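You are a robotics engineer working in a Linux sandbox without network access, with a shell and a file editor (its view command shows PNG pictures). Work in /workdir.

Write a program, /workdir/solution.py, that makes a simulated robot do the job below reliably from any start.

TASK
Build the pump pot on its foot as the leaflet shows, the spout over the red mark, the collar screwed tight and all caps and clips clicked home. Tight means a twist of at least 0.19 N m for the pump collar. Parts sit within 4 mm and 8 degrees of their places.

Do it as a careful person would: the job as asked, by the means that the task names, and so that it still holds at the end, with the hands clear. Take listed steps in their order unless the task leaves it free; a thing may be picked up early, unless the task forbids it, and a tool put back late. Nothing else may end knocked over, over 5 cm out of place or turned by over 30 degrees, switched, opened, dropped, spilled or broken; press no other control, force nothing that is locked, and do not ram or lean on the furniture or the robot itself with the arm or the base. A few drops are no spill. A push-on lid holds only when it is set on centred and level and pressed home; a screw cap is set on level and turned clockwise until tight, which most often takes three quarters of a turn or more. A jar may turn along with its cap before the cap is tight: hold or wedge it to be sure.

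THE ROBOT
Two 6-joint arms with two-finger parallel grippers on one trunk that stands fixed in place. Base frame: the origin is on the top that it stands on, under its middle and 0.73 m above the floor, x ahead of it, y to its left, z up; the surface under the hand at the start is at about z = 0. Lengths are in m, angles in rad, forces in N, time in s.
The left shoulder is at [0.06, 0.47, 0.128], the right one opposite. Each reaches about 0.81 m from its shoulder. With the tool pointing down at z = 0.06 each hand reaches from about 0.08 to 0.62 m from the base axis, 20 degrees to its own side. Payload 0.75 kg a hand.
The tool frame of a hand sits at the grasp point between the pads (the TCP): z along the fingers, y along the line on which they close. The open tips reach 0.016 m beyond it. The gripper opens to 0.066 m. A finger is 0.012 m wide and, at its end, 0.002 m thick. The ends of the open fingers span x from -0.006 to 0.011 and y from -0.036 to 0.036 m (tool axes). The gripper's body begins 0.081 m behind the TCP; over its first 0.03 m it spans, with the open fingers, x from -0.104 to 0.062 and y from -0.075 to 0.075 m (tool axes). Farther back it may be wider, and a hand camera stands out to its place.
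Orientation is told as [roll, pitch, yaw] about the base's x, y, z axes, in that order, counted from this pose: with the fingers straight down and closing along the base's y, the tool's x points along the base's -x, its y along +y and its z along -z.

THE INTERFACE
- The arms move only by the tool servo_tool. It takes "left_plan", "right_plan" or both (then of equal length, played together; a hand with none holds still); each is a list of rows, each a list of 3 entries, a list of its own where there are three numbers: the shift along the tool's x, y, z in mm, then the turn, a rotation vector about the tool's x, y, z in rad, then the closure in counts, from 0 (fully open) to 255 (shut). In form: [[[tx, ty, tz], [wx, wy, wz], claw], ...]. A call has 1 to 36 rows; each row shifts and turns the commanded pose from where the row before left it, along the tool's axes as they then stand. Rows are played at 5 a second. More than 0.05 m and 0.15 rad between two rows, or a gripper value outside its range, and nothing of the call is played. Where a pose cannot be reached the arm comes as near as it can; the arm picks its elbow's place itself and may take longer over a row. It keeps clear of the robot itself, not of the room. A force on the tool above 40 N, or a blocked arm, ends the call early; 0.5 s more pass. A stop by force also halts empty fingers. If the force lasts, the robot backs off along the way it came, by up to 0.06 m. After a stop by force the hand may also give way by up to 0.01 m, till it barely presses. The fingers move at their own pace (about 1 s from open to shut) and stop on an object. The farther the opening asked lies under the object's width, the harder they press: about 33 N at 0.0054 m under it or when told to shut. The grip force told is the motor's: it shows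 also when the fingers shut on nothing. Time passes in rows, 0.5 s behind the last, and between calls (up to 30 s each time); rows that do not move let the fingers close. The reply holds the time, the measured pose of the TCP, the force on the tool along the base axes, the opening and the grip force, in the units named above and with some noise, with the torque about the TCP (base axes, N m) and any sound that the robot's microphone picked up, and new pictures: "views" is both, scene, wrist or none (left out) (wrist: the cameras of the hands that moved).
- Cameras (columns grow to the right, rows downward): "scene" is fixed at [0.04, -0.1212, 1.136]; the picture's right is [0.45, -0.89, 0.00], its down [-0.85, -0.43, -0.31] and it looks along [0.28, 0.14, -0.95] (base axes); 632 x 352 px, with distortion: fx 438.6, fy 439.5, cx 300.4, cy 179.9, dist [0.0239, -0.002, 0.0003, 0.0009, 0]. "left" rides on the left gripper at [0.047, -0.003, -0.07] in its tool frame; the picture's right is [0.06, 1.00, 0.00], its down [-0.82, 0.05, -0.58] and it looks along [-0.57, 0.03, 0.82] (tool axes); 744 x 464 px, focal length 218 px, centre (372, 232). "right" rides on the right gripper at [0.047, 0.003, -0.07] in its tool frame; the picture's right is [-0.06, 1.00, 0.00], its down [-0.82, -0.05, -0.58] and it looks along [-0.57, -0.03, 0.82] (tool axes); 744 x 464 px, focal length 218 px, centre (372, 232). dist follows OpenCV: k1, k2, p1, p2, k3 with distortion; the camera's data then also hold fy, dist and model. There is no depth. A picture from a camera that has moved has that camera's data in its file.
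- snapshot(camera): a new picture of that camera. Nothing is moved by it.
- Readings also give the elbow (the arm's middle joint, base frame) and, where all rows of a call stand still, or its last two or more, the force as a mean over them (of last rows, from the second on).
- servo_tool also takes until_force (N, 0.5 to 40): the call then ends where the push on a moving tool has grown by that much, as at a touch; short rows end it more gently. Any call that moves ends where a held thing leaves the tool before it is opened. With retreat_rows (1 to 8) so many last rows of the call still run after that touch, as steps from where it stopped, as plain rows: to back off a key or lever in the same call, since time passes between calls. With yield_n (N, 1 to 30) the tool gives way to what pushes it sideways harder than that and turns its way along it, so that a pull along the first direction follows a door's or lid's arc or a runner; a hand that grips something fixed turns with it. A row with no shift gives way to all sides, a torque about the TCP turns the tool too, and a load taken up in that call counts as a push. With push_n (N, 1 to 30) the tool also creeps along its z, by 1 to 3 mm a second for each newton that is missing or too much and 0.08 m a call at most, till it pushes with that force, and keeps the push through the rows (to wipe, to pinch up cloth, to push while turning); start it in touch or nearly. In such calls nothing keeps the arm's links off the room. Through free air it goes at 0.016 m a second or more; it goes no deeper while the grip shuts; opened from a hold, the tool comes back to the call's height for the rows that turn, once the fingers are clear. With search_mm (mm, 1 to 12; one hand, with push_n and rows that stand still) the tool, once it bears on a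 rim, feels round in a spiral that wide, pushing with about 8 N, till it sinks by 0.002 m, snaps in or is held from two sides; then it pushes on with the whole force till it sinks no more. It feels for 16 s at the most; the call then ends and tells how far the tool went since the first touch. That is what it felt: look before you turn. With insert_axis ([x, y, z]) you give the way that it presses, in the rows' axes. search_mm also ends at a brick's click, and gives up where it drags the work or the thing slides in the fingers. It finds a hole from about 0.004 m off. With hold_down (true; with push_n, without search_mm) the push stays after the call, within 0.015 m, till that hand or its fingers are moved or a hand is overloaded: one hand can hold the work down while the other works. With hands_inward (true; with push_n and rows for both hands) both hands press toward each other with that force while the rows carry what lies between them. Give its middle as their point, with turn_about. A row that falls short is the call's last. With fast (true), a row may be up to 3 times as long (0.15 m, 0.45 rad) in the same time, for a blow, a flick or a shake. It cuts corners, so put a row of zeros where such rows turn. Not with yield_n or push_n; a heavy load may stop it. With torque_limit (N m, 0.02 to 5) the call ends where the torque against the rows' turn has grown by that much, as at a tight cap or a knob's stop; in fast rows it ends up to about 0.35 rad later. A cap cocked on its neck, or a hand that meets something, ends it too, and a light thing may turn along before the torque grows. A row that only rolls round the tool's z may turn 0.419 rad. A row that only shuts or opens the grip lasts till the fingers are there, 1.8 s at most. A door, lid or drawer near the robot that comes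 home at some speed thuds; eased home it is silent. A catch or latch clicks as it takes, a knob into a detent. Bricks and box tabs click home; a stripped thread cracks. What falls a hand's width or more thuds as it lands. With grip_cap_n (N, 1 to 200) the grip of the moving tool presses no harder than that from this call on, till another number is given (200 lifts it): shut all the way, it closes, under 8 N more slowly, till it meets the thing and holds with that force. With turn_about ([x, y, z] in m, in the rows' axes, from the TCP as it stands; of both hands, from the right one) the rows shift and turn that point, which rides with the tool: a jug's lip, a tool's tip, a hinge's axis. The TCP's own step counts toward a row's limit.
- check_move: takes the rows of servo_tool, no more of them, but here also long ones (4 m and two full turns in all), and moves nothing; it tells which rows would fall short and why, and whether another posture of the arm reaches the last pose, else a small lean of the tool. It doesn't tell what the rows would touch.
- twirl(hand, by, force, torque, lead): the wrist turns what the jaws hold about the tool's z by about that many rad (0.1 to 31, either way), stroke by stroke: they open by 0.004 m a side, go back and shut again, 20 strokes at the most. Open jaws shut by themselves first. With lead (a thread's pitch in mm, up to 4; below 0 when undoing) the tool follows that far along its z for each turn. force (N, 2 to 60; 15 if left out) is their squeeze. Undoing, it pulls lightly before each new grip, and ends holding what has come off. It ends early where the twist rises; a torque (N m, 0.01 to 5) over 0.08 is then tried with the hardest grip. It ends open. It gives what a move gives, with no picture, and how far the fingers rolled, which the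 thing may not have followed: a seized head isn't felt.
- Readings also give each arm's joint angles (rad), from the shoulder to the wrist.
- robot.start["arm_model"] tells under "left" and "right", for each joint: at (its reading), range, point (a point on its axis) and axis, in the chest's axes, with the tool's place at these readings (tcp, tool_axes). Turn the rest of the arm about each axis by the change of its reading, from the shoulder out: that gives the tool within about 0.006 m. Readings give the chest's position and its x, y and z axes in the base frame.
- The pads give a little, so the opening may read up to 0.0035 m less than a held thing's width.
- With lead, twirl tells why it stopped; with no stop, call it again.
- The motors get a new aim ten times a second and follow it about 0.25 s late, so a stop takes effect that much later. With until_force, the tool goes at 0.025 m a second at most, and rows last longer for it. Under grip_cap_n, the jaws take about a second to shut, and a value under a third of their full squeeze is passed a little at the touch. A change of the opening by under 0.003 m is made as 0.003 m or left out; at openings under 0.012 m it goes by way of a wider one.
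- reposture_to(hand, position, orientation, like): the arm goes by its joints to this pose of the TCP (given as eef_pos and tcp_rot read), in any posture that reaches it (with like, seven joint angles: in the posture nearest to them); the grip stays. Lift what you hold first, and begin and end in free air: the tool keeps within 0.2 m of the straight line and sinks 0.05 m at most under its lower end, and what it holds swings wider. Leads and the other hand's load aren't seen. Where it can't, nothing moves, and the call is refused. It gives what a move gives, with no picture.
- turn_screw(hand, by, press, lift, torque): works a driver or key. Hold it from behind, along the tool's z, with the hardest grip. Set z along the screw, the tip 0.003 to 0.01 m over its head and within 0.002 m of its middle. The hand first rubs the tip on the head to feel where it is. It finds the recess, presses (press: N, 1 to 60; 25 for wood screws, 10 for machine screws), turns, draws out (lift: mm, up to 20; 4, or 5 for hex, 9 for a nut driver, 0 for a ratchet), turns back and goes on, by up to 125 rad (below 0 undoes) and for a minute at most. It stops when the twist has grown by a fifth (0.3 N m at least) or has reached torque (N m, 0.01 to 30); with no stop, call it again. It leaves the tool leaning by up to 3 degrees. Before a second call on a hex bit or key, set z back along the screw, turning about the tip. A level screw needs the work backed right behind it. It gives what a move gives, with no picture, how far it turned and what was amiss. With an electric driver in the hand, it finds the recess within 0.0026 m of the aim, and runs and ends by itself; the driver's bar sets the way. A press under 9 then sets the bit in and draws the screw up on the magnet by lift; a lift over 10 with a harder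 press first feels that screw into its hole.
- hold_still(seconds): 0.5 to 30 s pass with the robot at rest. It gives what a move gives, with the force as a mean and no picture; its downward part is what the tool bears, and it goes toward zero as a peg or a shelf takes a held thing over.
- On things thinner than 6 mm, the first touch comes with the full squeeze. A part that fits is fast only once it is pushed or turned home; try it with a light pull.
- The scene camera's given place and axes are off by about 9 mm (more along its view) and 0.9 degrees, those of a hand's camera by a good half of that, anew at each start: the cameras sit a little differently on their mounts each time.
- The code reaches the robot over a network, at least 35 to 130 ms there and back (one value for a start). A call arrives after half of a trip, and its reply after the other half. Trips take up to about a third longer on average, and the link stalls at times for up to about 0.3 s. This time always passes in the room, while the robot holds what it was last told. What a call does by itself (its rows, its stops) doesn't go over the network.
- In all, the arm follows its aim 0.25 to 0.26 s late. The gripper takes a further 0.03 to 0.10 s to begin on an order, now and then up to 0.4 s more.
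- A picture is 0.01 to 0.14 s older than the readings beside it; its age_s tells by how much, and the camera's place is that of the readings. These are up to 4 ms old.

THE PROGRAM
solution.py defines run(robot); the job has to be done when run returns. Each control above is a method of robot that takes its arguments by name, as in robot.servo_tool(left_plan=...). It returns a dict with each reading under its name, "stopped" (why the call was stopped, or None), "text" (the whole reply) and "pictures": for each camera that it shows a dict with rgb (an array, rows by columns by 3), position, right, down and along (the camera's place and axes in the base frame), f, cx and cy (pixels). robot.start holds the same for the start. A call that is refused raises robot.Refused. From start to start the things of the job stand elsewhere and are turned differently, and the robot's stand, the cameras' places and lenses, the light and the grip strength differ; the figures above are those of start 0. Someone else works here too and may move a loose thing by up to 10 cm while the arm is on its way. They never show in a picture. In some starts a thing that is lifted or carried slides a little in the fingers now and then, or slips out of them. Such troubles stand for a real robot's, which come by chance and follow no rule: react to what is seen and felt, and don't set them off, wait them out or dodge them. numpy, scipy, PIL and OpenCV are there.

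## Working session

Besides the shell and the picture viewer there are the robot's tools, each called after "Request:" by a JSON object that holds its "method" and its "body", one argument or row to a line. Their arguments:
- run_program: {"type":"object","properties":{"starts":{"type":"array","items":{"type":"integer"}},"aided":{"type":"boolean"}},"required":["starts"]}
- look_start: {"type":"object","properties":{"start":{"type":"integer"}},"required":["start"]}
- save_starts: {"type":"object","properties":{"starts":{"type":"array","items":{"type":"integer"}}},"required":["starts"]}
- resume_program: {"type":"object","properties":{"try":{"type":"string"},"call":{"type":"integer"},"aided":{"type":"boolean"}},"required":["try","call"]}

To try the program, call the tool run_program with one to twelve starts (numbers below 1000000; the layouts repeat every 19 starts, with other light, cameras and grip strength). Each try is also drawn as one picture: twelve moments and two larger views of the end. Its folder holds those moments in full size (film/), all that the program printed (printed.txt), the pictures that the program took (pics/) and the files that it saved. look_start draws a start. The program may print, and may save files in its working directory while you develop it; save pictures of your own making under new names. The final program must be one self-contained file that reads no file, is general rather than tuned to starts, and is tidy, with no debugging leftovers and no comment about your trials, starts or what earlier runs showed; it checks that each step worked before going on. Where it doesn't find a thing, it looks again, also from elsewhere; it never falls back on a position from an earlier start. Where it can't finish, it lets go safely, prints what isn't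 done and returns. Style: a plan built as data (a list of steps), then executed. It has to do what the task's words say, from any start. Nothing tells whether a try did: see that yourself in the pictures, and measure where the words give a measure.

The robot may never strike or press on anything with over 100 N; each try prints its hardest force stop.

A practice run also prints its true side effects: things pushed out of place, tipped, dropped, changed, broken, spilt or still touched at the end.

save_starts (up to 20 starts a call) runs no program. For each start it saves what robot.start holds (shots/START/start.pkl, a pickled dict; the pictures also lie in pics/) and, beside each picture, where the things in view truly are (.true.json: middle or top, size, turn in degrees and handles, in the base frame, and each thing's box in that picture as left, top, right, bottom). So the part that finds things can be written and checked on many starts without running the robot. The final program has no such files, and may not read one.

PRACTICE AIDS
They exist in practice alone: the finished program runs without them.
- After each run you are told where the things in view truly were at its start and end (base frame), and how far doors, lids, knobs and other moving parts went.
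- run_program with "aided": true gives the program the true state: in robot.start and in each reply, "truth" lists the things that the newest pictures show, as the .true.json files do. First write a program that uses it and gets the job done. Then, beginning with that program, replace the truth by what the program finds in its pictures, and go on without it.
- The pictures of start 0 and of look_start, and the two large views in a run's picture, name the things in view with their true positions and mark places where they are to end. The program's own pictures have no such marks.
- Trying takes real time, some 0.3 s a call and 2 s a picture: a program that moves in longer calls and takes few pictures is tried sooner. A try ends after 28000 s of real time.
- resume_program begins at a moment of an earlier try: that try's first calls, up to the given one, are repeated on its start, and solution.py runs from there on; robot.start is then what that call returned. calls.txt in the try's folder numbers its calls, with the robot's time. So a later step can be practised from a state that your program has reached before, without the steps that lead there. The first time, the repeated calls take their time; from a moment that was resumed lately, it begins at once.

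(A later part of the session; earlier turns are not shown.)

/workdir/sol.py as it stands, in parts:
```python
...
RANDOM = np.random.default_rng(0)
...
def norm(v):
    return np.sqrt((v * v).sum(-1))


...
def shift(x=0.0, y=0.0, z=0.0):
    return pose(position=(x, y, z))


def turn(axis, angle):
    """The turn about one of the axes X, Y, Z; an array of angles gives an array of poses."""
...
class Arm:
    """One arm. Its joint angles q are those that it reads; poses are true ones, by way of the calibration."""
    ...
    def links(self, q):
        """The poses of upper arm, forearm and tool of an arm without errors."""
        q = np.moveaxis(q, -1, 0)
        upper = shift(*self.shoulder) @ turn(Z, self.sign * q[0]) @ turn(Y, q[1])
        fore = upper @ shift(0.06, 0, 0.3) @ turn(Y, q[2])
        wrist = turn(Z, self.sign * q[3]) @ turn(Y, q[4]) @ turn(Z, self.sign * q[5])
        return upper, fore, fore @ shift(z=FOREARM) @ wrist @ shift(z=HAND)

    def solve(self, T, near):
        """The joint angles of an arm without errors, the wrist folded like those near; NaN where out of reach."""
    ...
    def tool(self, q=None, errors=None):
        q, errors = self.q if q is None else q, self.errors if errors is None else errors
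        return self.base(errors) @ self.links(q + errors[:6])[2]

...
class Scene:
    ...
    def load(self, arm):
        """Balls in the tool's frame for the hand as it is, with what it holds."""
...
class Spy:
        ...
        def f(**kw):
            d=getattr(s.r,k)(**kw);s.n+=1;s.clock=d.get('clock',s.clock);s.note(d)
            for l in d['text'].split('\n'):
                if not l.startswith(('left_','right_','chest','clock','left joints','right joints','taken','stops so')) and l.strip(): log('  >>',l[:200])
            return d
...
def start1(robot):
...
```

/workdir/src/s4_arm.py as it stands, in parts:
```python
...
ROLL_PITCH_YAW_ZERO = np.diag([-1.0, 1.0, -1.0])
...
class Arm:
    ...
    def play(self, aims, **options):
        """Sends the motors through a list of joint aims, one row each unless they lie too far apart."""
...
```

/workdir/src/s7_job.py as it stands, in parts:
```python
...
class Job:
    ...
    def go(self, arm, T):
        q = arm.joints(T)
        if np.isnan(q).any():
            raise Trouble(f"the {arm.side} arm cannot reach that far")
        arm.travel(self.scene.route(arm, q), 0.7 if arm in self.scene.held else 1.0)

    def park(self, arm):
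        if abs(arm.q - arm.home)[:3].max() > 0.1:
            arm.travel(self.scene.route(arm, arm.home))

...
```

```bash
cd /workdir; tail -32 runs/010_start1/solution.py | cut -c1-220; echo; tail -25 runs/009_start1/solution.py | cut -c1-220; head -50 runs/009_start1/printed.txt | cut -c1-150
```

```text
        return s.play([(s.cp+(p-s.cp)*i/n,s.cR@rv(w*i/n)) for i in list(range(1,n+1))+[n]*hold],claw,**kw)
    def goq(s,q,claw=None,hold=0,**kw):
        q0=ik(s.h,s.cp,s.cR);q=np.array(q);n=1
        while True:
            P=[fk(s.h,q0+(q-q0)*i/n) for i in range(n+1)]
            if all(np.linalg.norm(a[0]-b[0])<.04 and np.linalg.norm(lg(a[1].T@b[1]))<.14 for a,b in zip(P,P[1:])):break
            n+=1
        return s.play(P[1:]+P[-1:]*hold,claw,**kw)
def tool(az,tilt,roll=0): return Rz(az)@Ry(np.pi-tilt)@Rz(roll)
def run(robot):
    h='left';a=Arm(robot,h);OUT=[]
    def rep(tag):
        q=ik(h,a.p,a.R);c=ik(h,a.cp,a.cR)
        print('%-6s'%tag,'p',(a.p*1e3).round(1),'lag',((c-q)*1e3).round(0),'F',a.d['left_force'],a.d['left_ft_torque']);OUT.append((tag,q,c,a.d))
    az=np.arctan2(.17-.47,.27-.06)
    R=tool(az,0);p=np.array([.265,.17,.06])
    a.goq(ik(h,p+[0,0,.15],R),claw=255);a.go(p,hold=3);rep('hover')
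    for z in(25,18,14,10,6,2,-3,-8,-14,-20,-10,0,10,20,40):
        a.go([p[0],p[1],z/1e3],hold=2);rep('z%d'%z)
        if a.d['stopped']:break
    a.go([p[0],p[1],.03],hold=2);rep('hover')
    a.go([p[0],p[1],0],until_force=4,step=.003);rep('until');print(a.d['text'][:300])
    for f in(8,20):
        a.play([(a.cp,a.cR)]*10,push_n=f);rep('push');print([l for l in a.d['text'].split('\n') if not l.startswith(('left_','right_','chest'))],[k for k in a.d if not k.startswith(('left_','right_'))])
        a.play([(a.cp,a.cR)]*3);rep('after')
    a.go(a.cp+[0,0,.06],hold=3);rep('up')
    a.take(robot.reposture_to(hand=h,position=list(p),orientation=list(R2rpy(R))));a.cp,a.cR=p,R;rep('repos');print(a.d['clock'])
    a.go(p+[0,0,.2],hold=2);rep('up')
    for t in(.6,1.0,1.4):
        a.goq(ik(h,[.33,.12,.2],tool(az,t),t>1.2 and 0) if t<.7 else ik(h,a.cp,a.cR,t>1.2)*[1,1,1,1,0,1]+[0,0,0,0,1,0]*np.array(-.2 if t<1.2 else -.6),hold=2) if t<1.2 else None
        print(a.q,a.d['stopped'])
    pickle.dump(OUT,open('OUT.pkl','wb'))

    def go(s,p,R=None,claw=None,step=0.03,hold=0,**kw):
        R=s.cR if R is None else R;p=np.array(p,float)
        w=lg(s.cR.T@R);n=int(max(1,np.ceil(np.linalg.norm(p-s.cp)/step),np.ceil(np.linalg.norm(w)/0.12)))
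        return s.play([(s.cp+(p-s.cp)*i/n,s.cR@rv(w*i/n)) for i in list(range(1,n+1))+[n]*hold],claw,**kw)
    def goq(s,q,claw=None,hold=0,**kw):
        q0=ik(s.h,s.cp,s.cR);q=np.array(q);n=1
        while True:
            P=[fk(s.h,q0+(q-q0)*i/n) for i in range(n+1)]
            if all(np.linalg.norm(a[0]-b[0])<.04 and np.linalg.norm(lg(a[1].T@b[1]))<.14 for a,b in zip(P,P[1:])):break
            n+=1
        return s.play(P[1:]+P[-1:]*hold,claw,**kw)
def tool(az,tilt,roll=0): return Rz(az)@Ry(np.pi-tilt)@Rz(roll)
def run(robot):
    h='left';a=Arm(robot,h);rng=np.random.default_rng(0);OUT=[]
    for p,til in(([.31,.07,.2],.3),([.3,.1,.08],0),([.3,.02,.27],.6)):
        p=np.array(p);R=tool(np.arctan2(p[1]-.47,p[0]-.06),til)
        lag=np.array([[-4,-20,-6,-5,-5,-5],[4,8,6,7,5,7]])*1e-3
        a.goq(ik(h,p+[0,0,.02],R))
        for k,dz in enumerate([0]*7+[-3,-6,-9,-12,-15,-18,-21,-21,-21,-21]):
            pt=p+[0,0,dz/1e3];qt=ik(h,pt,R);q=ik(h,a.p,a.R);d=qt-q;c=ik(h,a.cp,a.cR);mv=abs(d)>[.0006,.002,.001,.0015,.001,.003];s=(d>0)*1;J=np.arange(6)
            c=np.where(mv,qt+lag[s,J],c);a.play([fk(h,c)]);q2=ik(h,a.p,a.R)
            lag[s,J]+=np.where(mv,.7*(c-q2-lag[s,J]),0)
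            print(dz,'want',(d*1e3).round(1),'got',((q2-q)*1e3).round(1),'lag',((c-q2)*1e3).round(0),'err',((a.p-pt)*1e3).round(1))
            OUT.append((d,q2-q,c-q2,a.p-pt))
    pickle.dump(OUT,open('OUT.pkl','wb'))
0 want [ -2.9  10.4  48.1   7.7 -60.6 -10.1] got [  0.4   9.7  49.9   1.3 -63.6  -4.4] lag [ -7.   9.   4.  13.  -2. -11.] err [-0.2 -0.3 -0.1]
0 want [-3.3  0.7 -1.8  6.5  3.  -5.7] got [-1.3  1.4  1.1  3.6  4.5 -2.5] lag [ -8.   7.  -9.  14.   3. -12.] err [-0.8  0.5 -1.4]
0 want [-2.  -0.6 -2.8  2.8 -1.6 -3.1] got [-4.1  1.  -3.3  5.3 -4.7 -4.9] lag [-6.  6. -7. 11.  0. -9.] err [ 0.9 -0.4 -0.4]
0 want [ 2.1 -1.6  0.5 -2.4  3.1  1.8] got [ 4.9 -1.7  2.7 -6.4 -3.1 -7.3] lag [  1.   8. -10.  -1.  10.  -2.] err [-0.1 -0.9 -0.4]
0 want [-2.8  0.1 -2.2  4.   6.2  9.1] got [-3.9  1.2 -1.8  4.7  6.7 16.5] lag [-5.  7. -8. 11.  8. -0.] err [ 0.3  0.3 -0.7]
0 want [ 1.1 -1.1 -0.4 -0.7 -0.5 -7.4] got [ 4.   0.6 -0.7  4.4  1.1 -8.3] lag [-1.  6. -7.  7.  7. -9.] err [-2.  -1.1 -0.8]
0 want [-2.8 -1.7  0.2 -5.  -1.6  0.8] got [-5.9  0.2 -1.  -5.   0.8 -5.7] lag [-2.  6. -6. -2. -3. -3.] err [ 1.2  0.8 -0.6]
-3 want [  3.1  -1.2  10.2  -0.  -12.    6.6] got [  4.9  -0.4  12.9  -8.8 -10.5   7. ] lag [-2.  6.  2.  7. -4.  1.] err [ 0.2  1.1 -1.4]
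-6 want [ -1.9   0.1   6.1   8.8 -11.2  -0.4] got [ -3.4  -0.7   7.3  14.5 -13.7   2.8] lag [-2.  7.  2.  6. -1. -1.] err [-0.2 -0.3  0.1]
-9 want [ 1.6  1.8  7.5 -5.8 -7.3 -3.2] got [ -0.5   1.3   6.5 -10.3  -7.9 -13.7] lag [ 1.  6.  3.  2. -1.  1.] err [1.7 0.7 0.6]
-12 want [ 2.1  1.5  9.6  4.5 -9.  10.5] got [ 1.9  0.8  5.5  7.3 -4.2  7.6] lag [ 0.  5.  7.  4. -6.  4.] err [-0.4 -0.2  1.5]
-15 want [  0.1   1.8  12.5  -2.8 -14.4   3. ] got [-0.1 -1.1  6.7 -2.1 -9.6  0.8] lag [ 0.  6. 11.  0. -9.  4.] err [ 0.1 -0.2  3.2]
-18 want [  0.2   4.2  14.2  -0.7 -14.4   2.2] got [  0.3   1.   21.8  -0.1 -22.8   0.3] lag [ 0. 12.  2.  0.  0.  3.] err [-0.3  0.2 -0.7]
-21 want [-0.1  4.6  0.6 -0.6 -1.2  1.9] got [-0.1  1.2  3.7  0.  -4.9 -0.1] lag [ 0. 14. -2.  0.  2.  3.] err [-0.2  0.1  0.7]
-21 want [-0.   3.4 -3.2 -0.6  3.8  2. ] got [-0.3  6.  -1.4  0.1 11.4 -0.4] lag [  1.  11. -10.   0.   0.   4.] err [-0.9  1.5 -2.3]
-21 want [ 0.3 -2.6 -1.8 -0.7 -7.6  2.3] got [ 0.7  1.1 -4.7 -4.  -1.5  0.4] lag [ -0. -24.  -6.   4.  -6.   3.] err [ 0.2  0.5 -1.1]
-21 want [-0.4 -3.7  2.9  3.3 -6.1  1.9] got [-0.7 -1.   0.6  0.2 -5.6 -0.7] lag [  1. -25.   7.   8.  -4.   4.] err [ 0.9 -0.1 -0.5]
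0 want [ -2.9  35.4  43.5   3.1 -57.9   0.8] got [ -3.   29.2  47.2   5.3 -60.4   0.3] lag [-4. 14.  2.  5. -2.  0.] err [-0.5  0.1  1.7]
0 want [ 0.1  6.2 -3.7 -2.1  2.5  0.5] got [-1.6  8.1 -1.7 -5.4  3.6  1.4] lag [-2. 10. -8. -2.  4. -1.] err [ 0.6  1.5 -1.4]
0 want [ 1.6 -1.9 -2.   3.2 -1.1 -0.9] got [ 3.4  2.3 -6.1  0.   1.8  3.4] lag [ 2.  8. -3.  9. -6. -4.] err [ 0.1 -0.5 -0.7]
0 want [-1.8 -4.2  4.1  3.2 -2.9 -4.3] got [ -8.3   0.8  -0.6   7.5  -1.2 -11.9] lag [  3. -25.   8.   3.  -7.   3.] err [ 2.2  0.4 -0.9]
0 want [ 6.5 -5.   4.7 -4.3 -1.7  7.6] got [ 5.1 -2.1  1.5 -8.6 -1.5  8.2] lag [  4. -26.  10.   2.  -7.   6.] err [ 1.6  0.1 -0.4]
0 want [ 1.4 -2.9  3.2  4.3 -0.3 -0.6] got [ 4.  -1.9  1.6 -0.  -1.7  4. ] lag [  1. -27.  10.   9.  -5.   2.] err [ 0.1 -0.8  0. ]
0 want [-2.6 -1.   1.6  4.3  1.4 -4.5] got [-1.6 -2.4  3.8  4.3  7.6 -2.1] lag [ -0. -24.   8.   8.  -2.  -2.] err [-1.4  1.3  0. ]
-3 want [ -1.1   5.    2.8  -0.  -14.8  -2.4] got [  0.3   4.6   9.2  -0.  -22.8  -0.7] lag [-1. 11.  2.  8.  1. -1.] err [-0.7  0.  -1.6]
-6 want [-1.3  4.1 -1.5  0.  -0.6 -1.7] got [-1.1  9.2 -3.4  0.   1.2 -1.1] lag [-1.  6. -3.  8.  0. -0.] err [-0.1  0.  -1.7]
-9 want [ -0.2  -1.3   6.7  -0.  -10.4  -0.6] got [ 0.2  0.9  3.7 -0.  -7.5  0.2] lag [-1.  5.  7.  8. -4. -0.] err [ 0.  -0.3 -0.1]
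-12 want [ -0.4   1.7   7.7  -0.  -11.5  -0.7] got [-0.4 -0.1  1.2 -0.  -3.1 -0.4] lag [ -1.   6.  13.   8. -11.   0.] err [ 0.3 -0.4  2.6]
-15 want [  0.1   5.8  11.1   0.  -16.8  -0.3] got [ -0.4   5.6  12.1   0.  -19.7  -0.4] lag [-1.  8. 10.  8. -6.  0.] err [ 0.3 -0.1 -0.2]
-18 want [ 0.4  4.2  3.4 -0.  -5.6  0.1] got [ 0.4  4.1  5.5 -0.  -9.5  0.4] lag [-1.  8.  8.  8. -3.  0.] err [ 0.1 -0.1 -0.5]
-21 want [ 0.1  4.2  2.4  0.  -4.6 -0.3] got [ 0.1  2.7  6.9 -0.  -9.7  0.1] lag [-1.  9.  4.  8.  1. -0.] err [-0.2  0.3 -0.6]
-21 want [-0.   1.5 -4.6  0.   5.1 -0.4] got [ 0.   1.5 -3.5  0.   7.   0. ] lag [-1.  8. -4.  8. -2. -0.] err [-0.4  0.6 -0.3]
-21 want [-0.  -0.  -1.  -0.  -1.9 -0.4] got [-0.7  0.2 -1.7 -0.   0.6 -0.7] lag [-0.  8. -3.  8. -3.  1.] err [0.1 0.4 0.1]
-21 want [ 0.7 -0.2  0.7  0.  -2.5  0.3] got [ 3.1  1.9 -2.   0.   1.1  3.1] lag [-1.  6. -1.  8. -6. -2.] err [-0.9 -0.6 -0.2]
STOP stopped in row 7 (left hand): the force on the tool passed its limit at 40 N (the readings are from after the stop) (hand on the other arm); the 
Traceback (most recent call last):
  File "solution.py", line 77, in run
    c=np.where(mv,qt+lag[s,J],c);a.play([fk(h,c)]);q2=ik(h,a.p,a.R)
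                                 ~~~~~~^^^^^^^^^^^
  File "solution.py", line 53, in play
    d=s.r.servo_tool(**{s.h+'_plan':rows},**(kw if k+36>=len(poses) else {}));s.take(d)
```

```bash
cd /workdir; cat > m1.py <<'E'
def run(robot):
    job=start1(robot);a=job.arms[0];job.park(job.arms[1]);OUT=[]
    T=shift(.27,.17,.25)@turn(Z,-.9)@turn(Y,np.pi-.26)
    job.go(a,T)
    def st(tag,d,n=1):
        r=a.play([a.aim+np.array(d)*1e-3*(k+1)/n for k in range(n)]);OUT.append((tag,a.aim.copy(),a.q.copy(),r['left_joint angles'],r['left_force'],r['left_ft_torque']))
    for k in range(4): st('hold',[0]*6)
    for k in range(20): st('j0+',[1,0,0,0,0,0])
    for s in (1,-1):
        for k in range(30): st('all%d'%s,s*np.array([1,2,1.5,1.5,1.5,1.5]))
    for s in (1,-1):
        for k in range(15): st('big%d'%s,s*np.array([6,6,6,6,6,6]))
    for s in (1,-1):
        for k in range(15): st('slow%d'%s,s*np.array([6,6,6,6,6,6]),4)
    pickle.dump(OUT,open('OUT.pkl','wb'))
E
./mk m1.py
```

```text
(no output)
```

Request:
{"method": "run_program", "body": {
  "starts": [1],
  "aided": true
}}

```text
start 1: the program ran to its end; ended at 139 s after 146 calls; force stops 0; side effects: none; picture: runs/015_start1/film.png
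truly, at the start (base frame, m): turntable foot middle [0.312, 0.067, 0.016], turned -81.0 degrees; ball ring middle [0.159, 0.042, 0.004], turned 76.0 degrees; bottom pan middle [0.146, 0.313, 0.014], turned 157.0 degrees; liner seat middle [0.18, 0.169, 0.012], turned -67.0 degrees; wide glass liner middle [0.363, 0.23, 0.067], turned 179.0 degrees; trim band middle [0.22, 0.516, 0.008], turned 157.0 degrees; neck seal middle [0.166, -0.097, 0.004], turned -69.0 degrees; riser tube middle [0.48, -0.088, 0.017], turned -19.0 degrees; pump bellows middle [0.413, -0.241, 0.014], turned 139.0 degrees; pump spring middle [0.368, -0.056, 0.014], turned 47.0 degrees; push plate middle [0.32, -0.232, 0.014], turned -126.0 degrees; pivot cap middle [0.287, 0.368, 0.008], turned -79.0 degrees; steel jacket middle [0.409, 0.377, 0.054], turned 125.0 degrees; pot shoulder middle [0.229, -0.375, 0.041], turned 137.0 degrees; pouring spout middle [0.07, -0.072, 0.007], turned 136.0 degrees; pump collar middle [0.253, -0.111, 0.011], turned -91.0 degrees
truly, at the end (base frame, m): turntable foot middle [0.312, 0.067, 0.016], turned -81.0 degrees; ball ring middle [0.159, 0.042, 0.004], turned 76.0 degrees; bottom pan middle [0.146, 0.313, 0.014], turned 157.0 degrees; liner seat middle [0.18, 0.169, 0.012], turned -67.0 degrees; wide glass liner middle [0.363, 0.23, 0.067], turned 179.0 degrees; trim band middle [0.22, 0.516, 0.008], turned 157.0 degrees; neck seal middle [0.166, -0.097, 0.004], turned -69.0 degrees; riser tube middle [0.48, -0.088, 0.017], turned -19.0 degrees; pump bellows middle [0.413, -0.241, 0.014], turned 139.0 degrees; pump spring middle [0.368, -0.056, 0.014], turned 47.0 degrees; push plate middle [0.32, -0.232, 0.014], turned -126.0 degrees; pivot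 cap middle [0.287, 0.368, 0.008], turned -79.0 degrees; steel jacket middle [0.409, 0.377, 0.054], turned 125.0 degrees; pot shoulder middle [0.229, -0.375, 0.041], turned 137.0 degrees; pouring spout middle [0.07, -0.072, 0.007], turned 136.0 degrees; pump collar middle [0.253, -0.111, 0.011], turned -91.0 degrees
```

```bash
cd /workdir; cat > plot.py <<'E'
import numpy as np,cv2
def plots(series,fn='v/a.png',W=1400,H=150):
    ims=[]
    for name,*ys in series:
        im=np.full((H,W,3),255,'uint8');lo=min(np.nanmin(y) for y in ys);hi=max(np.nanmax(y) for y in ys)+1e-9
        for y,c in zip(ys,((200,0,0),(0,0,200),(0,150,0),(0,0,0))):
            P=np.c_[np.linspace(40,W-5,len(y)),H-8-(np.nan_to_num(np.array(y,float))-lo)/(hi-lo)*(H-16)].astype(int);cv2.polylines(im,[P],False,c,1,cv2.LINE_AA)
            for p in P: cv2.circle(im,tuple(p.tolist()),2,c,-1)
        for t,yy in(('%.1f'%hi,12),('%.1f'%lo,H-4),(name,H//2)): cv2.putText(im,t,(0,yy),0,.4,(0,0,0))
        im[-1]=0;ims.append(im)
    cv2.imwrite(fn,np.vstack(ims))
E
python - <<'E'
import pickle;from plot import *
O=pickle.load(open('runs/015_start1/OUT.pkl','rb'))
A=np.array([o[1] for o in O]);Q=np.array([o[2] for o in O]);C=np.array([o[3] for o in O])[:,[0,1,3,4,5,6]]
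plots([('j%d'%j,(A-Q)[:,j]*1e3,(A-C)[:,j]*1e3) for j in range(6)],H=170)
print(Q[0])
E
```

```text
[ 0.97266488 -0.1547865   1.67825153 -0.05096456  1.35489828  0.02123504]
```

View /workdir/v/a.png

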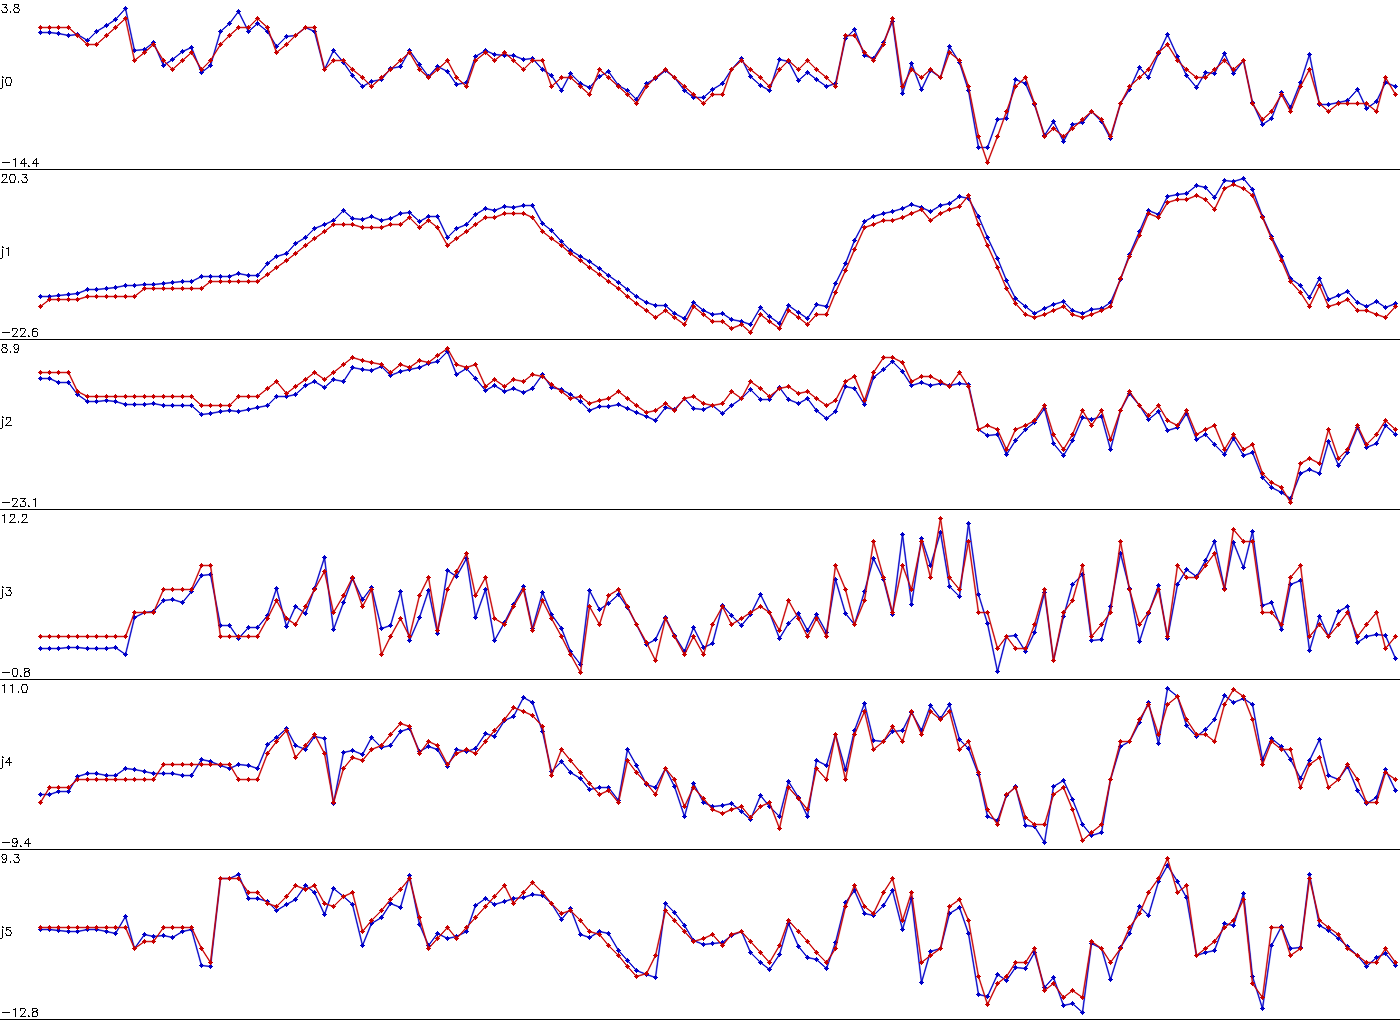

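```bash
cd /workdir; cat src/s[0-9]*.py src/dbg.py > sol.py; python - <<'E'
from sol import *
from plot import *
O=pickle.load(open('runs/015_start1/OUT.pkl','rb'))
class R: start=pickle.load(open('shots/1/start.pkl','rb'))
a=Arm(R,'left');E=[]
for i,o in enumerate(O):
    Ta,Tq=a.tool(o[1]),a.tool(o[2]);e=np.r_[Rotation.from_matrix(Ta[:3,:3]@Tq[:3,:3].T).as_rotvec(),Ta[:3,3]-Tq[:3,3]]*1e3;E.append(e)
    if i<26: print(o[0],(o[2]-O[0][2])*1e3,e,o[4],o[5])
E=np.array(E);plots([(n,E[:,j]) for j,n in enumerate('rx ry rz x y z'.split())],H=140)
E
```

```text
hold [0. 0. 0. 0. 0. 0.] [-11.3  -6.6  -2.   -1.3   0.9   3.9] [2.7, -4.0, 1.6] [0.11, 0.08, 0.0]
hold [0. 0. 0. 0. 0. 0.] [-11.3  -6.6  -2.   -1.3   0.9   3.9] [3.0, -3.7, 1.9] [0.08, 0.08, 0.0]
hold [ 0.1 -0.5  0.8 -0.  -0.3  0.1] [-11.3  -6.6  -2.   -1.2   0.8   4. ] [2.8, -4.1, 2.3] [0.09, 0.15, -0.02]
hold [ 0.3 -0.7  1.  -0.1 -0.3  0.4] [-11.3  -6.6  -2.   -1.1   0.8   4. ] [3.3, -3.0, 1.5] [0.08, 0.08, 0.04]
j0+ [ 1.2 -1.1  3.4 -0.1 -2.4  0.3] [-11.3  -6.6  -2.   -1.1   0.7   4.6] [3.4, -4.6, 2.4] [0.12, 0.14, 0.01]
j0+ [ 2.9 -2.2  4.9  0.  -2.8 -0. ] [-11.3  -6.6  -1.   -0.7   0.6   4.7] [2.5, -3.2, 1.6] [0.04, 0.11, -0.04]
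j0+ [ 2.9 -2.2  4.9  0.  -2.8 -0. ] [-11.3  -6.6  -2.   -1.    0.4   4.7] [2.7, -3.9, 1.4] [0.04, 0.1, 0.01]
j0+ [ 3.1 -2.3  4.8 -0.1 -2.4  0.3] [-11.4  -6.6  -3.   -1.2   0.2   4.6] [2.1, -2.1, 1.1] [0.04, 0.1, 0.01]
j0+ [ 3.4 -2.5  5.  -0.1 -2.4  0.5] [-11.4  -6.6  -4.   -1.4  -0.    4.6] [1.9, -1.3, 0.7] [0.04, 0.12, -0.03]
j0+ [ 3.1 -3.2  5.5  0.5 -3.4 -1.8] [-10.5  -6.   -3.   -1.7  -0.2   4.5] [2.2, -3.2, 1.2] [0.02, 0.04, -0.01]
j0+ [ 9.1 -3.2  5.5 -2.7 -3.2  2.7] [-11.6  -4.4  -2.6  -0.7   0.5   4.5] [0.7, -1.7, 0.8] [0.04, 0.1, 0.0]
j0+ [ 9.9 -3.3  5.4 -3.1 -3.   0.8] [-12.2  -3.6  -0.8  -0.8   0.4   4.4] [0.5, -0.9, -0.3] [-0.01, 0.03, -0.01]
j0+ [10.2 -3.5  5.2 -3.2 -2.7  1. ] [-12.2  -3.6  -1.8  -1.    0.1   4.3] [2.0, -3.5, 2.5] [0.11, 0.13, -0.02]
j0+ [13.9 -3.8  5.6 -4.1 -2.7  0.9] [-12.7  -2.7   0.9  -0.3   0.5   4.3] [3.4, -2.9, 1.3] [0.09, 0.12, 0.02]
j0+ [14.2 -4.   5.8 -4.2 -2.7  1.2] [-12.7  -2.7  -0.1  -0.5   0.3   4.3] [1.0, -2.1, -0.6] [-0.04, 0.04, 0.04]
j0+ [14.3 -4.2  5.7 -3.9 -2.4  0.3] [-12.7  -2.7  -0.1  -0.7   0.1   4.2] [1.7, -2.3, 1.6] [0.1, 0.14, 0.0]
j0+ [14.7 -4.2  5.7 -4.8 -2.5 -0. ] [-13.3  -1.9  -0.4  -1.   -0.1   4.2] [2.0, -2.0, 2.2] [0.07, 0.11, 0.0]
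j0+ [18.7 -5.6  7.5 -6.2 -4.6  5.1] [-11.6  -0.8  -2.4  -0.3   0.3   4.2] [1.1, -1.7, 0.4] [0.05, 0.08, -0.01]
j0+ [18.9 -5.8  7.4 -6.3 -4.2  5.4] [-11.6  -0.8  -3.4  -0.5   0.1   4.1] [1.9, -2.6, 1.3] [0.06, 0.09, -0.02]
j0+ [15.9 -5.6  7.  -2.  -3.7 -7.2] [-11.9  -2.1   4.9  -1.   -0.3   4.1] [0.7, -1.0, -0.7] [0.02, -0.04, -0.01]
j0+ [15.9 -5.6  6.7 -2.  -3.4 -7.2] [-11.9  -2.1   3.9  -1.3  -0.5   4. ] [-0.4, 0.4, -1.9] [-0.11, -0.11, 0.01]
j0+ [15.5 -6.4  7.  -0.9 -3.9 -7.8] [-10.6  -2.3   3.2  -1.5  -0.7   3.8] [0.2, 0.0, -1.1] [-0.02, -0.04, 0.03]
j0+ [18.9 -6.   6.5 -1.8 -3.7 -4.4] [-10.6  -2.3   2.2  -1.   -0.2   3.8] [1.1, -1.5, -0.8] [-0.03, -0.04, -0.01]
j0+ [18.9 -5.9  6.1 -1.8 -3.4 -4.4] [-10.6  -2.3   1.2  -1.3  -0.4   3.7] [0.9, -0.9, -0.8] [-0.05, -0.05, -0.02]
all1 [20.9 -7.3  7.2 -1.3 -5.  -2.5] [-5.3  2.3  1.9 -1.3 -0.2  2.1] [2.1, -2.3, 2.5] [0.14, 0.08, 0.0]
all1 [23.6 -7.2  6.8 -2.1 -4.5  0.3] [-2.2  6.6  2.3 -1.3  0.2  0.7] [1.5, -1.4, 1.6] [-0.07, 0.01, -0.04]
```

View /workdir/v/a.png

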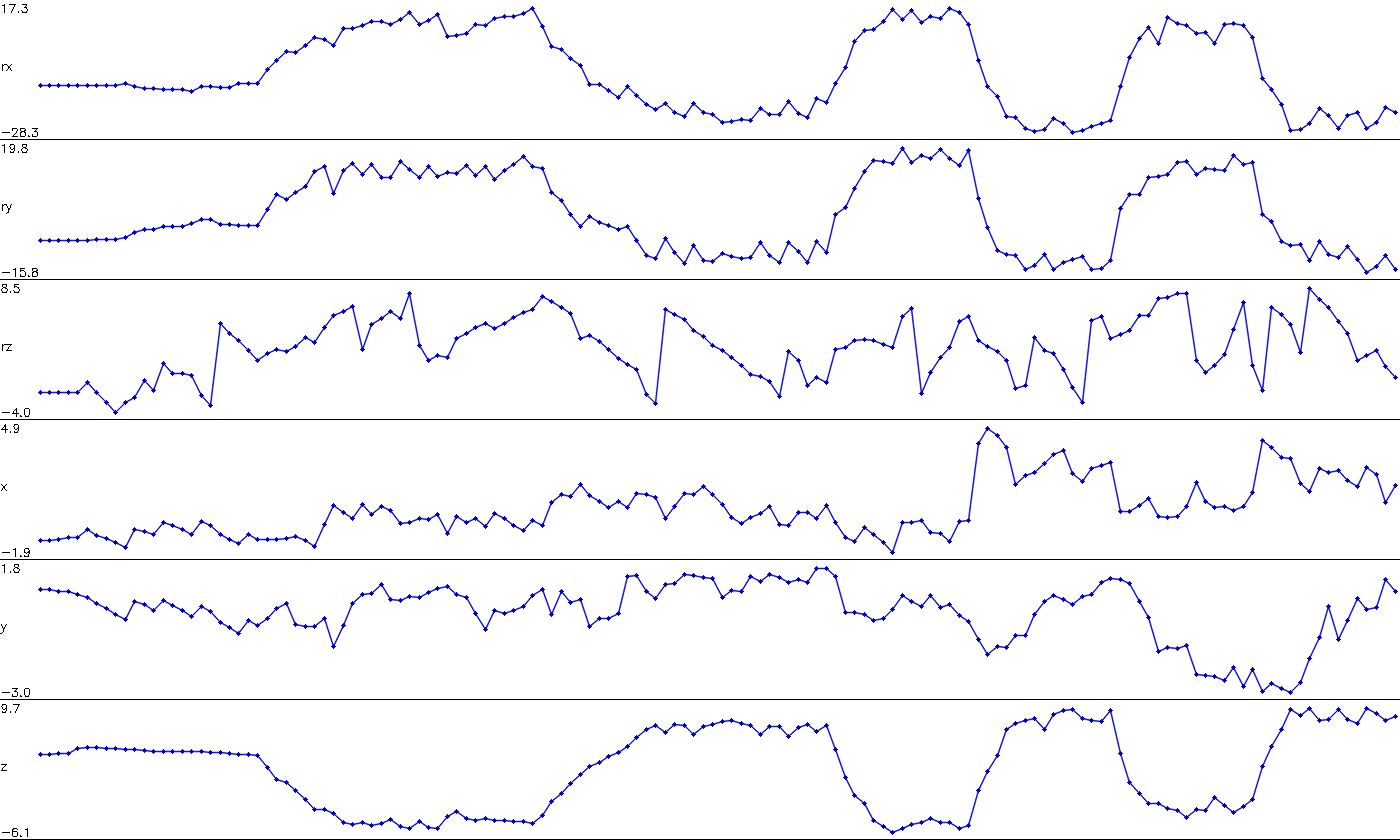

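```bash
cd /workdir; cat > t5.py <<'E'
from sol import *
from plot import *
O=pickle.load(open('runs/015_start1/OUT.pkl','rb'))
class R: start=pickle.load(open('shots/1/start.pkl','rb'))
a=Arm(R,'left')
A=np.array([o[1] for o in O]);Q=np.array([o[2] for o in O])
def fk(q): return a.links(q)[2]
def jac(q):
    T=fk(q);Ts=fk(q+np.eye(6)*1e-6);W=(Ts[:,:3,:3]@T[:3,:3].T)
    return T,np.c_[(Ts[:,:3,3]-T[:3,3]),W[:,2,1],W[:,0,2],W[:,1,0]].T/1e-6
def sim(w,lam,tp,tr,sub=2,comb=False):
    q=A[0].copy();out=[];last=A[0]
    for o,aim in zip(O,A):
        n=sub*(4 if o[0].startswith('slow') else 1)
        for k in range(n):
            G=fk(last+(aim-last)*(k+1)/n)
            for it in range(30):
                T,J=jac(q);W=G[:3,:3]@T[:3,:3].T;e=np.r_[G[:3,3]-T[:3,3],(W[2,1]-W[1,2])/2,(W[0,2]-W[2,0])/2,(W[1,0]-W[0,1])/2]
                if norm(e[:3])<tp and norm(e[3:])<tr: break
                J[3:]*=w;e[3:]*=w
                q=q+J.T@np.linalg.solve(J@J.T+lam**2*np.eye(6),e)
        out.append(q);last=aim
    return np.array(out)
if __name__=='__main__':
  d=np.diff(Q-A,axis=0)[:,[0,3,5]];print('base',d.std(0)*1e3);res=[]
  for w in (.1,.3,.5,1):
    for lam in (.01,.05,.1):
        for tp,tr in ((1e-3,1e-2),(5e-4,5e-3),(2e-3,1e-2),(1e-3,5e-3)):
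            S=sim(w,lam,tp,tr);r=np.diff(Q-S,axis=0)[:,[0,3,5]].std(0)*1e3;res.append((r.sum(),w,lam,tp,tr,r))
  for r in sorted(res,key=lambda r:r[0])[:8]: print(r)
E
python t5.py
```

```text
base [2.2 2.7 3.6]
(np.float64(8.405401881123701), 0.1, 0.1, 0.0005, 0.005, array([2.2, 2.8, 3.5]))
(np.float64(8.432933337056017), 0.1, 0.1, 0.001, 0.01, array([2.2, 2.7, 3.5]))
(np.float64(8.432933337056017), 0.1, 0.1, 0.001, 0.005, array([2.2, 2.7, 3.5]))
(np.float64(8.46147843320325), 0.3, 0.1, 0.0005, 0.005, array([2.2, 2.8, 3.5]))
(np.float64(8.472215627284065), 0.5, 0.1, 0.0005, 0.005, array([2.2, 2.8, 3.5]))
(np.float64(8.476991593894263), 1, 0.1, 0.0005, 0.005, array([2.2, 2.8, 3.5]))
(np.float64(8.479800514185635), 0.1, 0.05, 0.0005, 0.005, array([2.2, 2.8, 3.5]))
(np.float64(8.502385219504369), 0.5, 0.1, 0.001, 0.01, array([2.2, 2.8, 3.5]))
```

```bash
cd /workdir; cat > t6.py <<'E'
from t5 import *
for i in list(range(2,24))+list(range(54,84)):
    Ta,Tq=fk(A[i]),fk(Q[i]);f=lambda T:np.r_[T[:3,3],Rotation.from_matrix(T[:3,:3]@ROLL_PITCH_YAW_ZERO).as_euler('xyz')]*1e3
    print(i,f(Ta),f(Tq),(Q[i]-Q[i-1])*1e3)
E
python t6.py
```

```text
2 [ 272.3  175.1  258.9   45.9 -277.1 -963.7] [ 273.5  174.3  254.9   47.  -264.  -962. ] [ 0.1 -0.5  0.8 -0.  -0.3  0.1]
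3 [ 272.3  175.1  258.9   45.9 -277.1 -963.7] [ 273.4  174.3  254.9   47.  -264.  -962. ] [ 0.3 -0.2  0.2 -0.1  0.   0.3]
4 [ 272.   174.9  258.9   45.9 -277.1 -964.7] [ 273.1  174.2  254.3   47.  -264.  -963. ] [ 0.8 -0.4  2.4  0.  -2.  -0.1]
5 [ 271.7  174.7  258.9   45.9 -277.1 -965.7] [ 272.4  174.1  254.2   47.  -264.  -965. ] [ 1.7 -1.1  1.5  0.1 -0.4 -0.3]
6 [ 271.4  174.5  258.9   45.9 -277.1 -966.7] [ 272.4  174.1  254.2   47.  -264.  -965. ] [0. 0. 0. 0. 0. 0.]
7 [ 271.1  174.3  258.9   45.9 -277.1 -967.7] [ 272.3  174.1  254.3   47.  -264.  -965. ] [ 0.3 -0.2 -0.2 -0.1  0.3  0.3]
8 [ 270.8  174.1  258.9   45.9 -277.1 -968.7] [ 272.2  174.1  254.3   47.  -264.  -965. ] [ 0.3 -0.2  0.2 -0.1  0.   0.3]
9 [ 270.5  173.9  258.9   45.9 -277.1 -969.7] [ 272.2  174.1  254.4   47.  -265.  -967. ] [-0.3 -0.7  0.6  0.6 -1.  -2.3]
10 [ 270.2  173.7  258.9   45.9 -277.1 -970.7] [ 270.9  173.2  254.4   49.  -265.  -969. ] [ 6.   0.   0.  -3.1  0.2  4.6]
11 [ 269.9  173.5  258.9   45.9 -277.1 -971.7] [ 270.7  173.1  254.5   50.  -265.  -972. ] [ 0.9 -0.2 -0.1 -0.4  0.2 -2. ]
12 [ 269.6  173.2  258.9   45.9 -277.1 -972.7] [ 270.6  173.1  254.6   50.  -265.  -972. ] [ 0.3 -0.2 -0.2 -0.1  0.3  0.3]
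13 [ 269.3  173.   258.9   45.9 -277.1 -973.7] [ 269.6  172.5  254.6   51.  -265.  -976. ] [ 3.7 -0.3  0.3 -0.9 -0.  -0.1]
14 [ 269.   172.8  258.9   45.9 -277.1 -974.7] [ 269.5  172.5  254.6   51.  -265.  -976. ] [ 0.3 -0.2  0.2 -0.1  0.   0.3]
15 [ 268.7  172.6  258.9   45.9 -277.1 -975.7] [ 269.4  172.5  254.7   51.  -265.  -977. ] [ 0.1 -0.2 -0.1  0.2  0.3 -0.9]
16 [ 268.4  172.4  258.9   45.9 -277.1 -976.7] [ 269.4  172.5  254.7   52.  -265.  -978. ] [ 0.5 -0.   0.1 -0.9 -0.  -0.3]
17 [ 268.1  172.2  258.9   45.9 -277.1 -977.7] [ 268.4  171.9  254.7   52.  -267.  -977. ] [ 3.9 -1.4  1.8 -1.4 -2.1  5.2]
18 [ 267.8  172.   258.9   45.9 -277.1 -978.7] [ 268.3  171.9  254.8   52.  -267.  -977. ] [ 0.3 -0.2 -0.2 -0.1  0.3  0.3]
19 [ 267.5  171.8  258.9   45.9 -277.1 -979.7] [ 268.5  172.1  254.8   51.  -266.  -986. ] [ -3.1   0.1  -0.3   4.3   0.5 -12.6]
20 [ 267.2  171.6  258.9   45.9 -277.1 -980.7] [ 268.5  172.1  254.9   51.  -266.  -986. ] [ 0.   0.  -0.3  0.   0.3 -0. ]
21 [ 266.9  171.4  258.9   45.9 -277.1 -981.7] [ 268.4  172.1  255.1   50.  -267.  -986. ] [-0.4 -0.8  0.3  1.1 -0.5 -0.6]
22 [ 266.6  171.2  258.9   45.9 -277.1 -982.7] [ 267.6  171.4  255.1   50.  -267.  -986. ] [ 3.4  0.5 -0.5 -0.9  0.2  3.5]
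23 [ 266.3  171.   258.9   45.9 -277.1 -983.7] [ 267.6  171.4  255.2   50.  -267.  -986. ] [ 0.   0.  -0.3  0.   0.3 -0. ]
54 [ 244.9  169.6  221.3   -2.1 -131.5 -959.3] [ 244.1  169.6  223.5    2.  -138.  -967. ] [-0.3 -0.1  1.3  0.4  3.8 -0.4]
55 [ 245.7  169.6  222.5   -0.7 -136.6 -960.1] [ 244.4  168.7  223.6    2.  -141.  -967. ] [ 0.8  1.1 -1.2 -0.3 -2.8  0.8]
56 [ 246.4  169.6  223.8    0.7 -141.7 -960.8] [ 245.3  169.1  223.6    2.  -141.  -967. ] [-3.   0.4 -0.4  0.4  0.  -3.1]
57 [ 247.2  169.5  225.     2.1 -146.7 -961.6] [ 245.4  169.   223.7    2.  -142.  -965. ] [ 0.1 -0.2 -0.  -0.4 -0.8  2.1]
58 [ 248.   169.5  226.3    3.6 -151.8 -962.4] [ 246.8  170.   223.9   10.  -143.  -967. ] [-0.5 -0.8  0.3 -7.8 -0.1 -1.1]
59 [ 248.8  169.5  227.5    5.1 -156.9 -963.1] [ 247.9  169.7  224.7   10.  -147.  -967. ] [-2.3  0.  -2.3  0.1 -1.7 -2.3]
60 [ 249.5  169.5  228.8    6.6 -161.9 -963.9] [ 249.   169.7  225.2   12.  -150.  -967. ] [-1.6 -0.  -1.3 -2.  -1.6 -1.2]
61 [ 250.3  169.5  230.     8.1 -167.  -964.7] [ 249.4  169.5  225.9   14.  -152.  -967. ] [ 0.6 -0.  -2.1 -2.2  0.2  0.9]
62 [ 251.   169.5  231.3    9.6 -172.1 -965.5] [ 250.5  168.1  226.4   14.  -161.  -967. ] [-0.3 -0.  -0.7 -0.5 -8.3 -0.1]
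63 [ 251.8  169.6  232.6   11.1 -177.1 -966.3] [ 250.5  168.1  226.6   14.  -161.  -967. ] [ 0.  -0.  -0.6  0.   0.7 -0. ]
64 [ 252.5  169.6  233.8   12.7 -182.2 -967.1] [ 251.3  168.7  226.9   14.  -161.  -965. ] [-2.9 -0.3 -0.7  0.1  1.  -0.9]
65 [ 253.3  169.6  235.1   14.3 -187.2 -967.9] [ 252.2  169.   227.6   16.  -164.  -965. ] [-1.5 -1.2 -0.7 -1.9 -1.  -1.1]
66 [ 254.   169.6  236.4   15.9 -192.2 -968.7] [ 254.1  168.5  229.8   21.  -174.  -976. ] [ -1.9  -1.9  -4.   -3.4  -4.1 -12.1]
67 [ 254.8  169.7  237.7   17.5 -197.3 -969.5] [ 254.2  168.5  230.1   21.  -174.  -976. ] [-0.3  0.2 -1.2  0.1  1.  -0.3]
68 [ 255.5  169.7  239.    19.1 -202.3 -970.3] [ 254.2  168.2  231.5   21.  -176.  -976. ] [ 0.5 -0.5 -3.9 -0.2  2.4  0.5]
69 [ 256.3  169.8  240.3   20.8 -207.3 -971.2] [ 255.   168.3  233.9   24.  -188.  -976. ] [-0.1 -6.6  0.6 -3.5 -5.9  0.6]
70 [ 257.   169.8  241.6   22.4 -212.3 -972. ] [ 255.3  168.4  234.2   24.  -188.  -976. ] [-1.   0.2 -1.2  0.2  1.  -1. ]
71 [ 257.7  169.9  242.9   24.1 -217.3 -972.9] [ 256.5  168.5  235.3   26.  -192.  -976. ] [-2.  -0.7 -2.3 -1.8 -0.9 -1.6]
72 [ 258.5  169.9  244.2   25.8 -222.4 -973.7] [ 257.8  169.3  236.2   31.  -196.  -977. ] [-1.7 -2.4  0.2 -4.7 -1.7 -1.7]
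73 [ 259.2  170.   245.5   27.6 -227.4 -974.6] [ 259.2  169.1  237.4   32.  -201.  -977. ] [-2.6 -0.2 -3.1 -0.7 -1.8 -2.4]
74 [ 259.9  170.1  246.8   29.3 -232.4 -975.5] [ 260.3  169.2  239.    33.  -206.  -977. ] [-2.4 -1.5 -3.  -0.7 -0.5 -2.2]
75 [ 260.7  170.2  248.2   31.1 -237.3 -976.4] [ 260.7  168.7  240.6   35.  -211.  -977. ] [ 1.1 -1.  -3.5 -2.4 -0.4  1.6]
76 [ 261.4  170.2  249.5   32.9 -242.3 -977.2] [ 261.2  169.   243.1   38.  -222.  -978. ] [ 0.1 -6.9  0.6 -3.2 -4.7 -0.1]
77 [ 262.1  170.3  250.8   34.7 -247.3 -978.1] [ 261.5  168.8  243.4   38.  -223.  -978. ] [-0.4  0.5 -1.3  0.1 -0.1 -0.4]
78 [ 262.8  170.4  252.1   36.5 -252.3 -979.1] [ 263.2  169.   244.8   38.  -227.  -977. ] [-4.6 -0.  -4.1  0.7 -0.1 -3.7]
79 [ 263.5  170.5  253.5   38.3 -257.3 -980. ] [ 264.   169.3  247.3   42.  -239.  -983. ] [-0.8 -7.   1.  -2.8 -6.2 -5.9]
80 [ 264.2  170.6  254.8   40.2 -262.2 -980.9] [ 264.   169.3  247.5   44.  -239.  -983. ] [ 1.3  0.1 -0.7 -2.3  0.7  1.7]
81 [ 264.9  170.7  256.2   42.1 -267.2 -981.8] [ 264.7  169.5  248.5   44.  -241.  -981. ] [-1.9 -0.4 -2.6 -0.1  1.   0.1]
82 [ 265.6  170.8  257.5   44.  -272.1 -982.8] [ 265.7  169.1  250.8   47.  -255.  -983. ] [-0.2 -5.9  0.9 -2.8 -9.  -1.2]
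83 [ 266.3  171.   258.9   45.9 -277.1 -983.7] [ 265.7  169.2  251.3   47.  -257.  -983. ] [-0.2 -1.5  0.2 -0.  -0.7 -0.1]
```

```bash
cd /workdir; cat > t6.py <<'E'
from t5 import *
st=R.start;print(st['left_eef_pos'],st['left_tcp_rot'],st['right_eef_pos'],st['right_tcp_rot'])
TA=fk(A);P=TA[:,:3,3];E=Rotation.from_matrix(TA[:,:3,:3]@ROLL_PITCH_YAW_ZERO).as_euler('xyz')
def S(d,gp=1e-3,gr=1e-2):
    p=np.round((P+d[:3])/gp)*gp;e=np.round((E+d[3:])/gr)*gr;T=TA.copy();T[:,:3,3]=p;T[:,:3,:3]=Rotation.from_euler('xyz',e).as_matrix()@ROLL_PITCH_YAW_ZERO
    return a.solve(T,A)
def sc(d,sl,**k): return np.diff(Q-S(d,**k),axis=0)[sl][:,[0,3,5]].std(0)*1e3
for sl in (slice(0,24),slice(24,84),slice(84,144)):
  best=None
  for t in range(6):
    d=RANDOM.uniform(-.5,.5,6)*[1e-3,1e-3,1e-3,1e-2,1e-2,1e-2]
    for it in range(3):
        for k in range(6):
            c=np.linspace(-.5,.45,20)*(1e-3 if k<3 else 1e-2);d[k]=c[np.argmin([sc(np.r_[d[:k],x,d[k+1:]],sl).sum() for x in c])]
    if best is None or sc(d,sl).sum()<sc(best,sl).sum(): best=d
  print(best*1e3,sc(best,sl),np.diff(Q-A,axis=0)[sl][:,[0,3,5]].std(0)*1e3)
E
python t6.py
```

```text
[0.3612, 0.2103, 0.2098] [0.007, 0.007, 0.0] [0.3404, -0.0962, 0.2093] [-0.01, 0.009, 0.002]
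[ 0.2  0.5 -0.   1.5 -2.5  4. ] [1.6 0.9 2.3] [1.8 1.2 3.1]
[-0.  -0.   0.3 -2.5 -2.5 -1. ] [2.3 4.3 3.2] [1.4 2.5 2.6]
[-0.5 -0.1  0.1 -4.5  4.   2.5] [3.4 5.3 5.2] [2.9 3.4 4.5]
```

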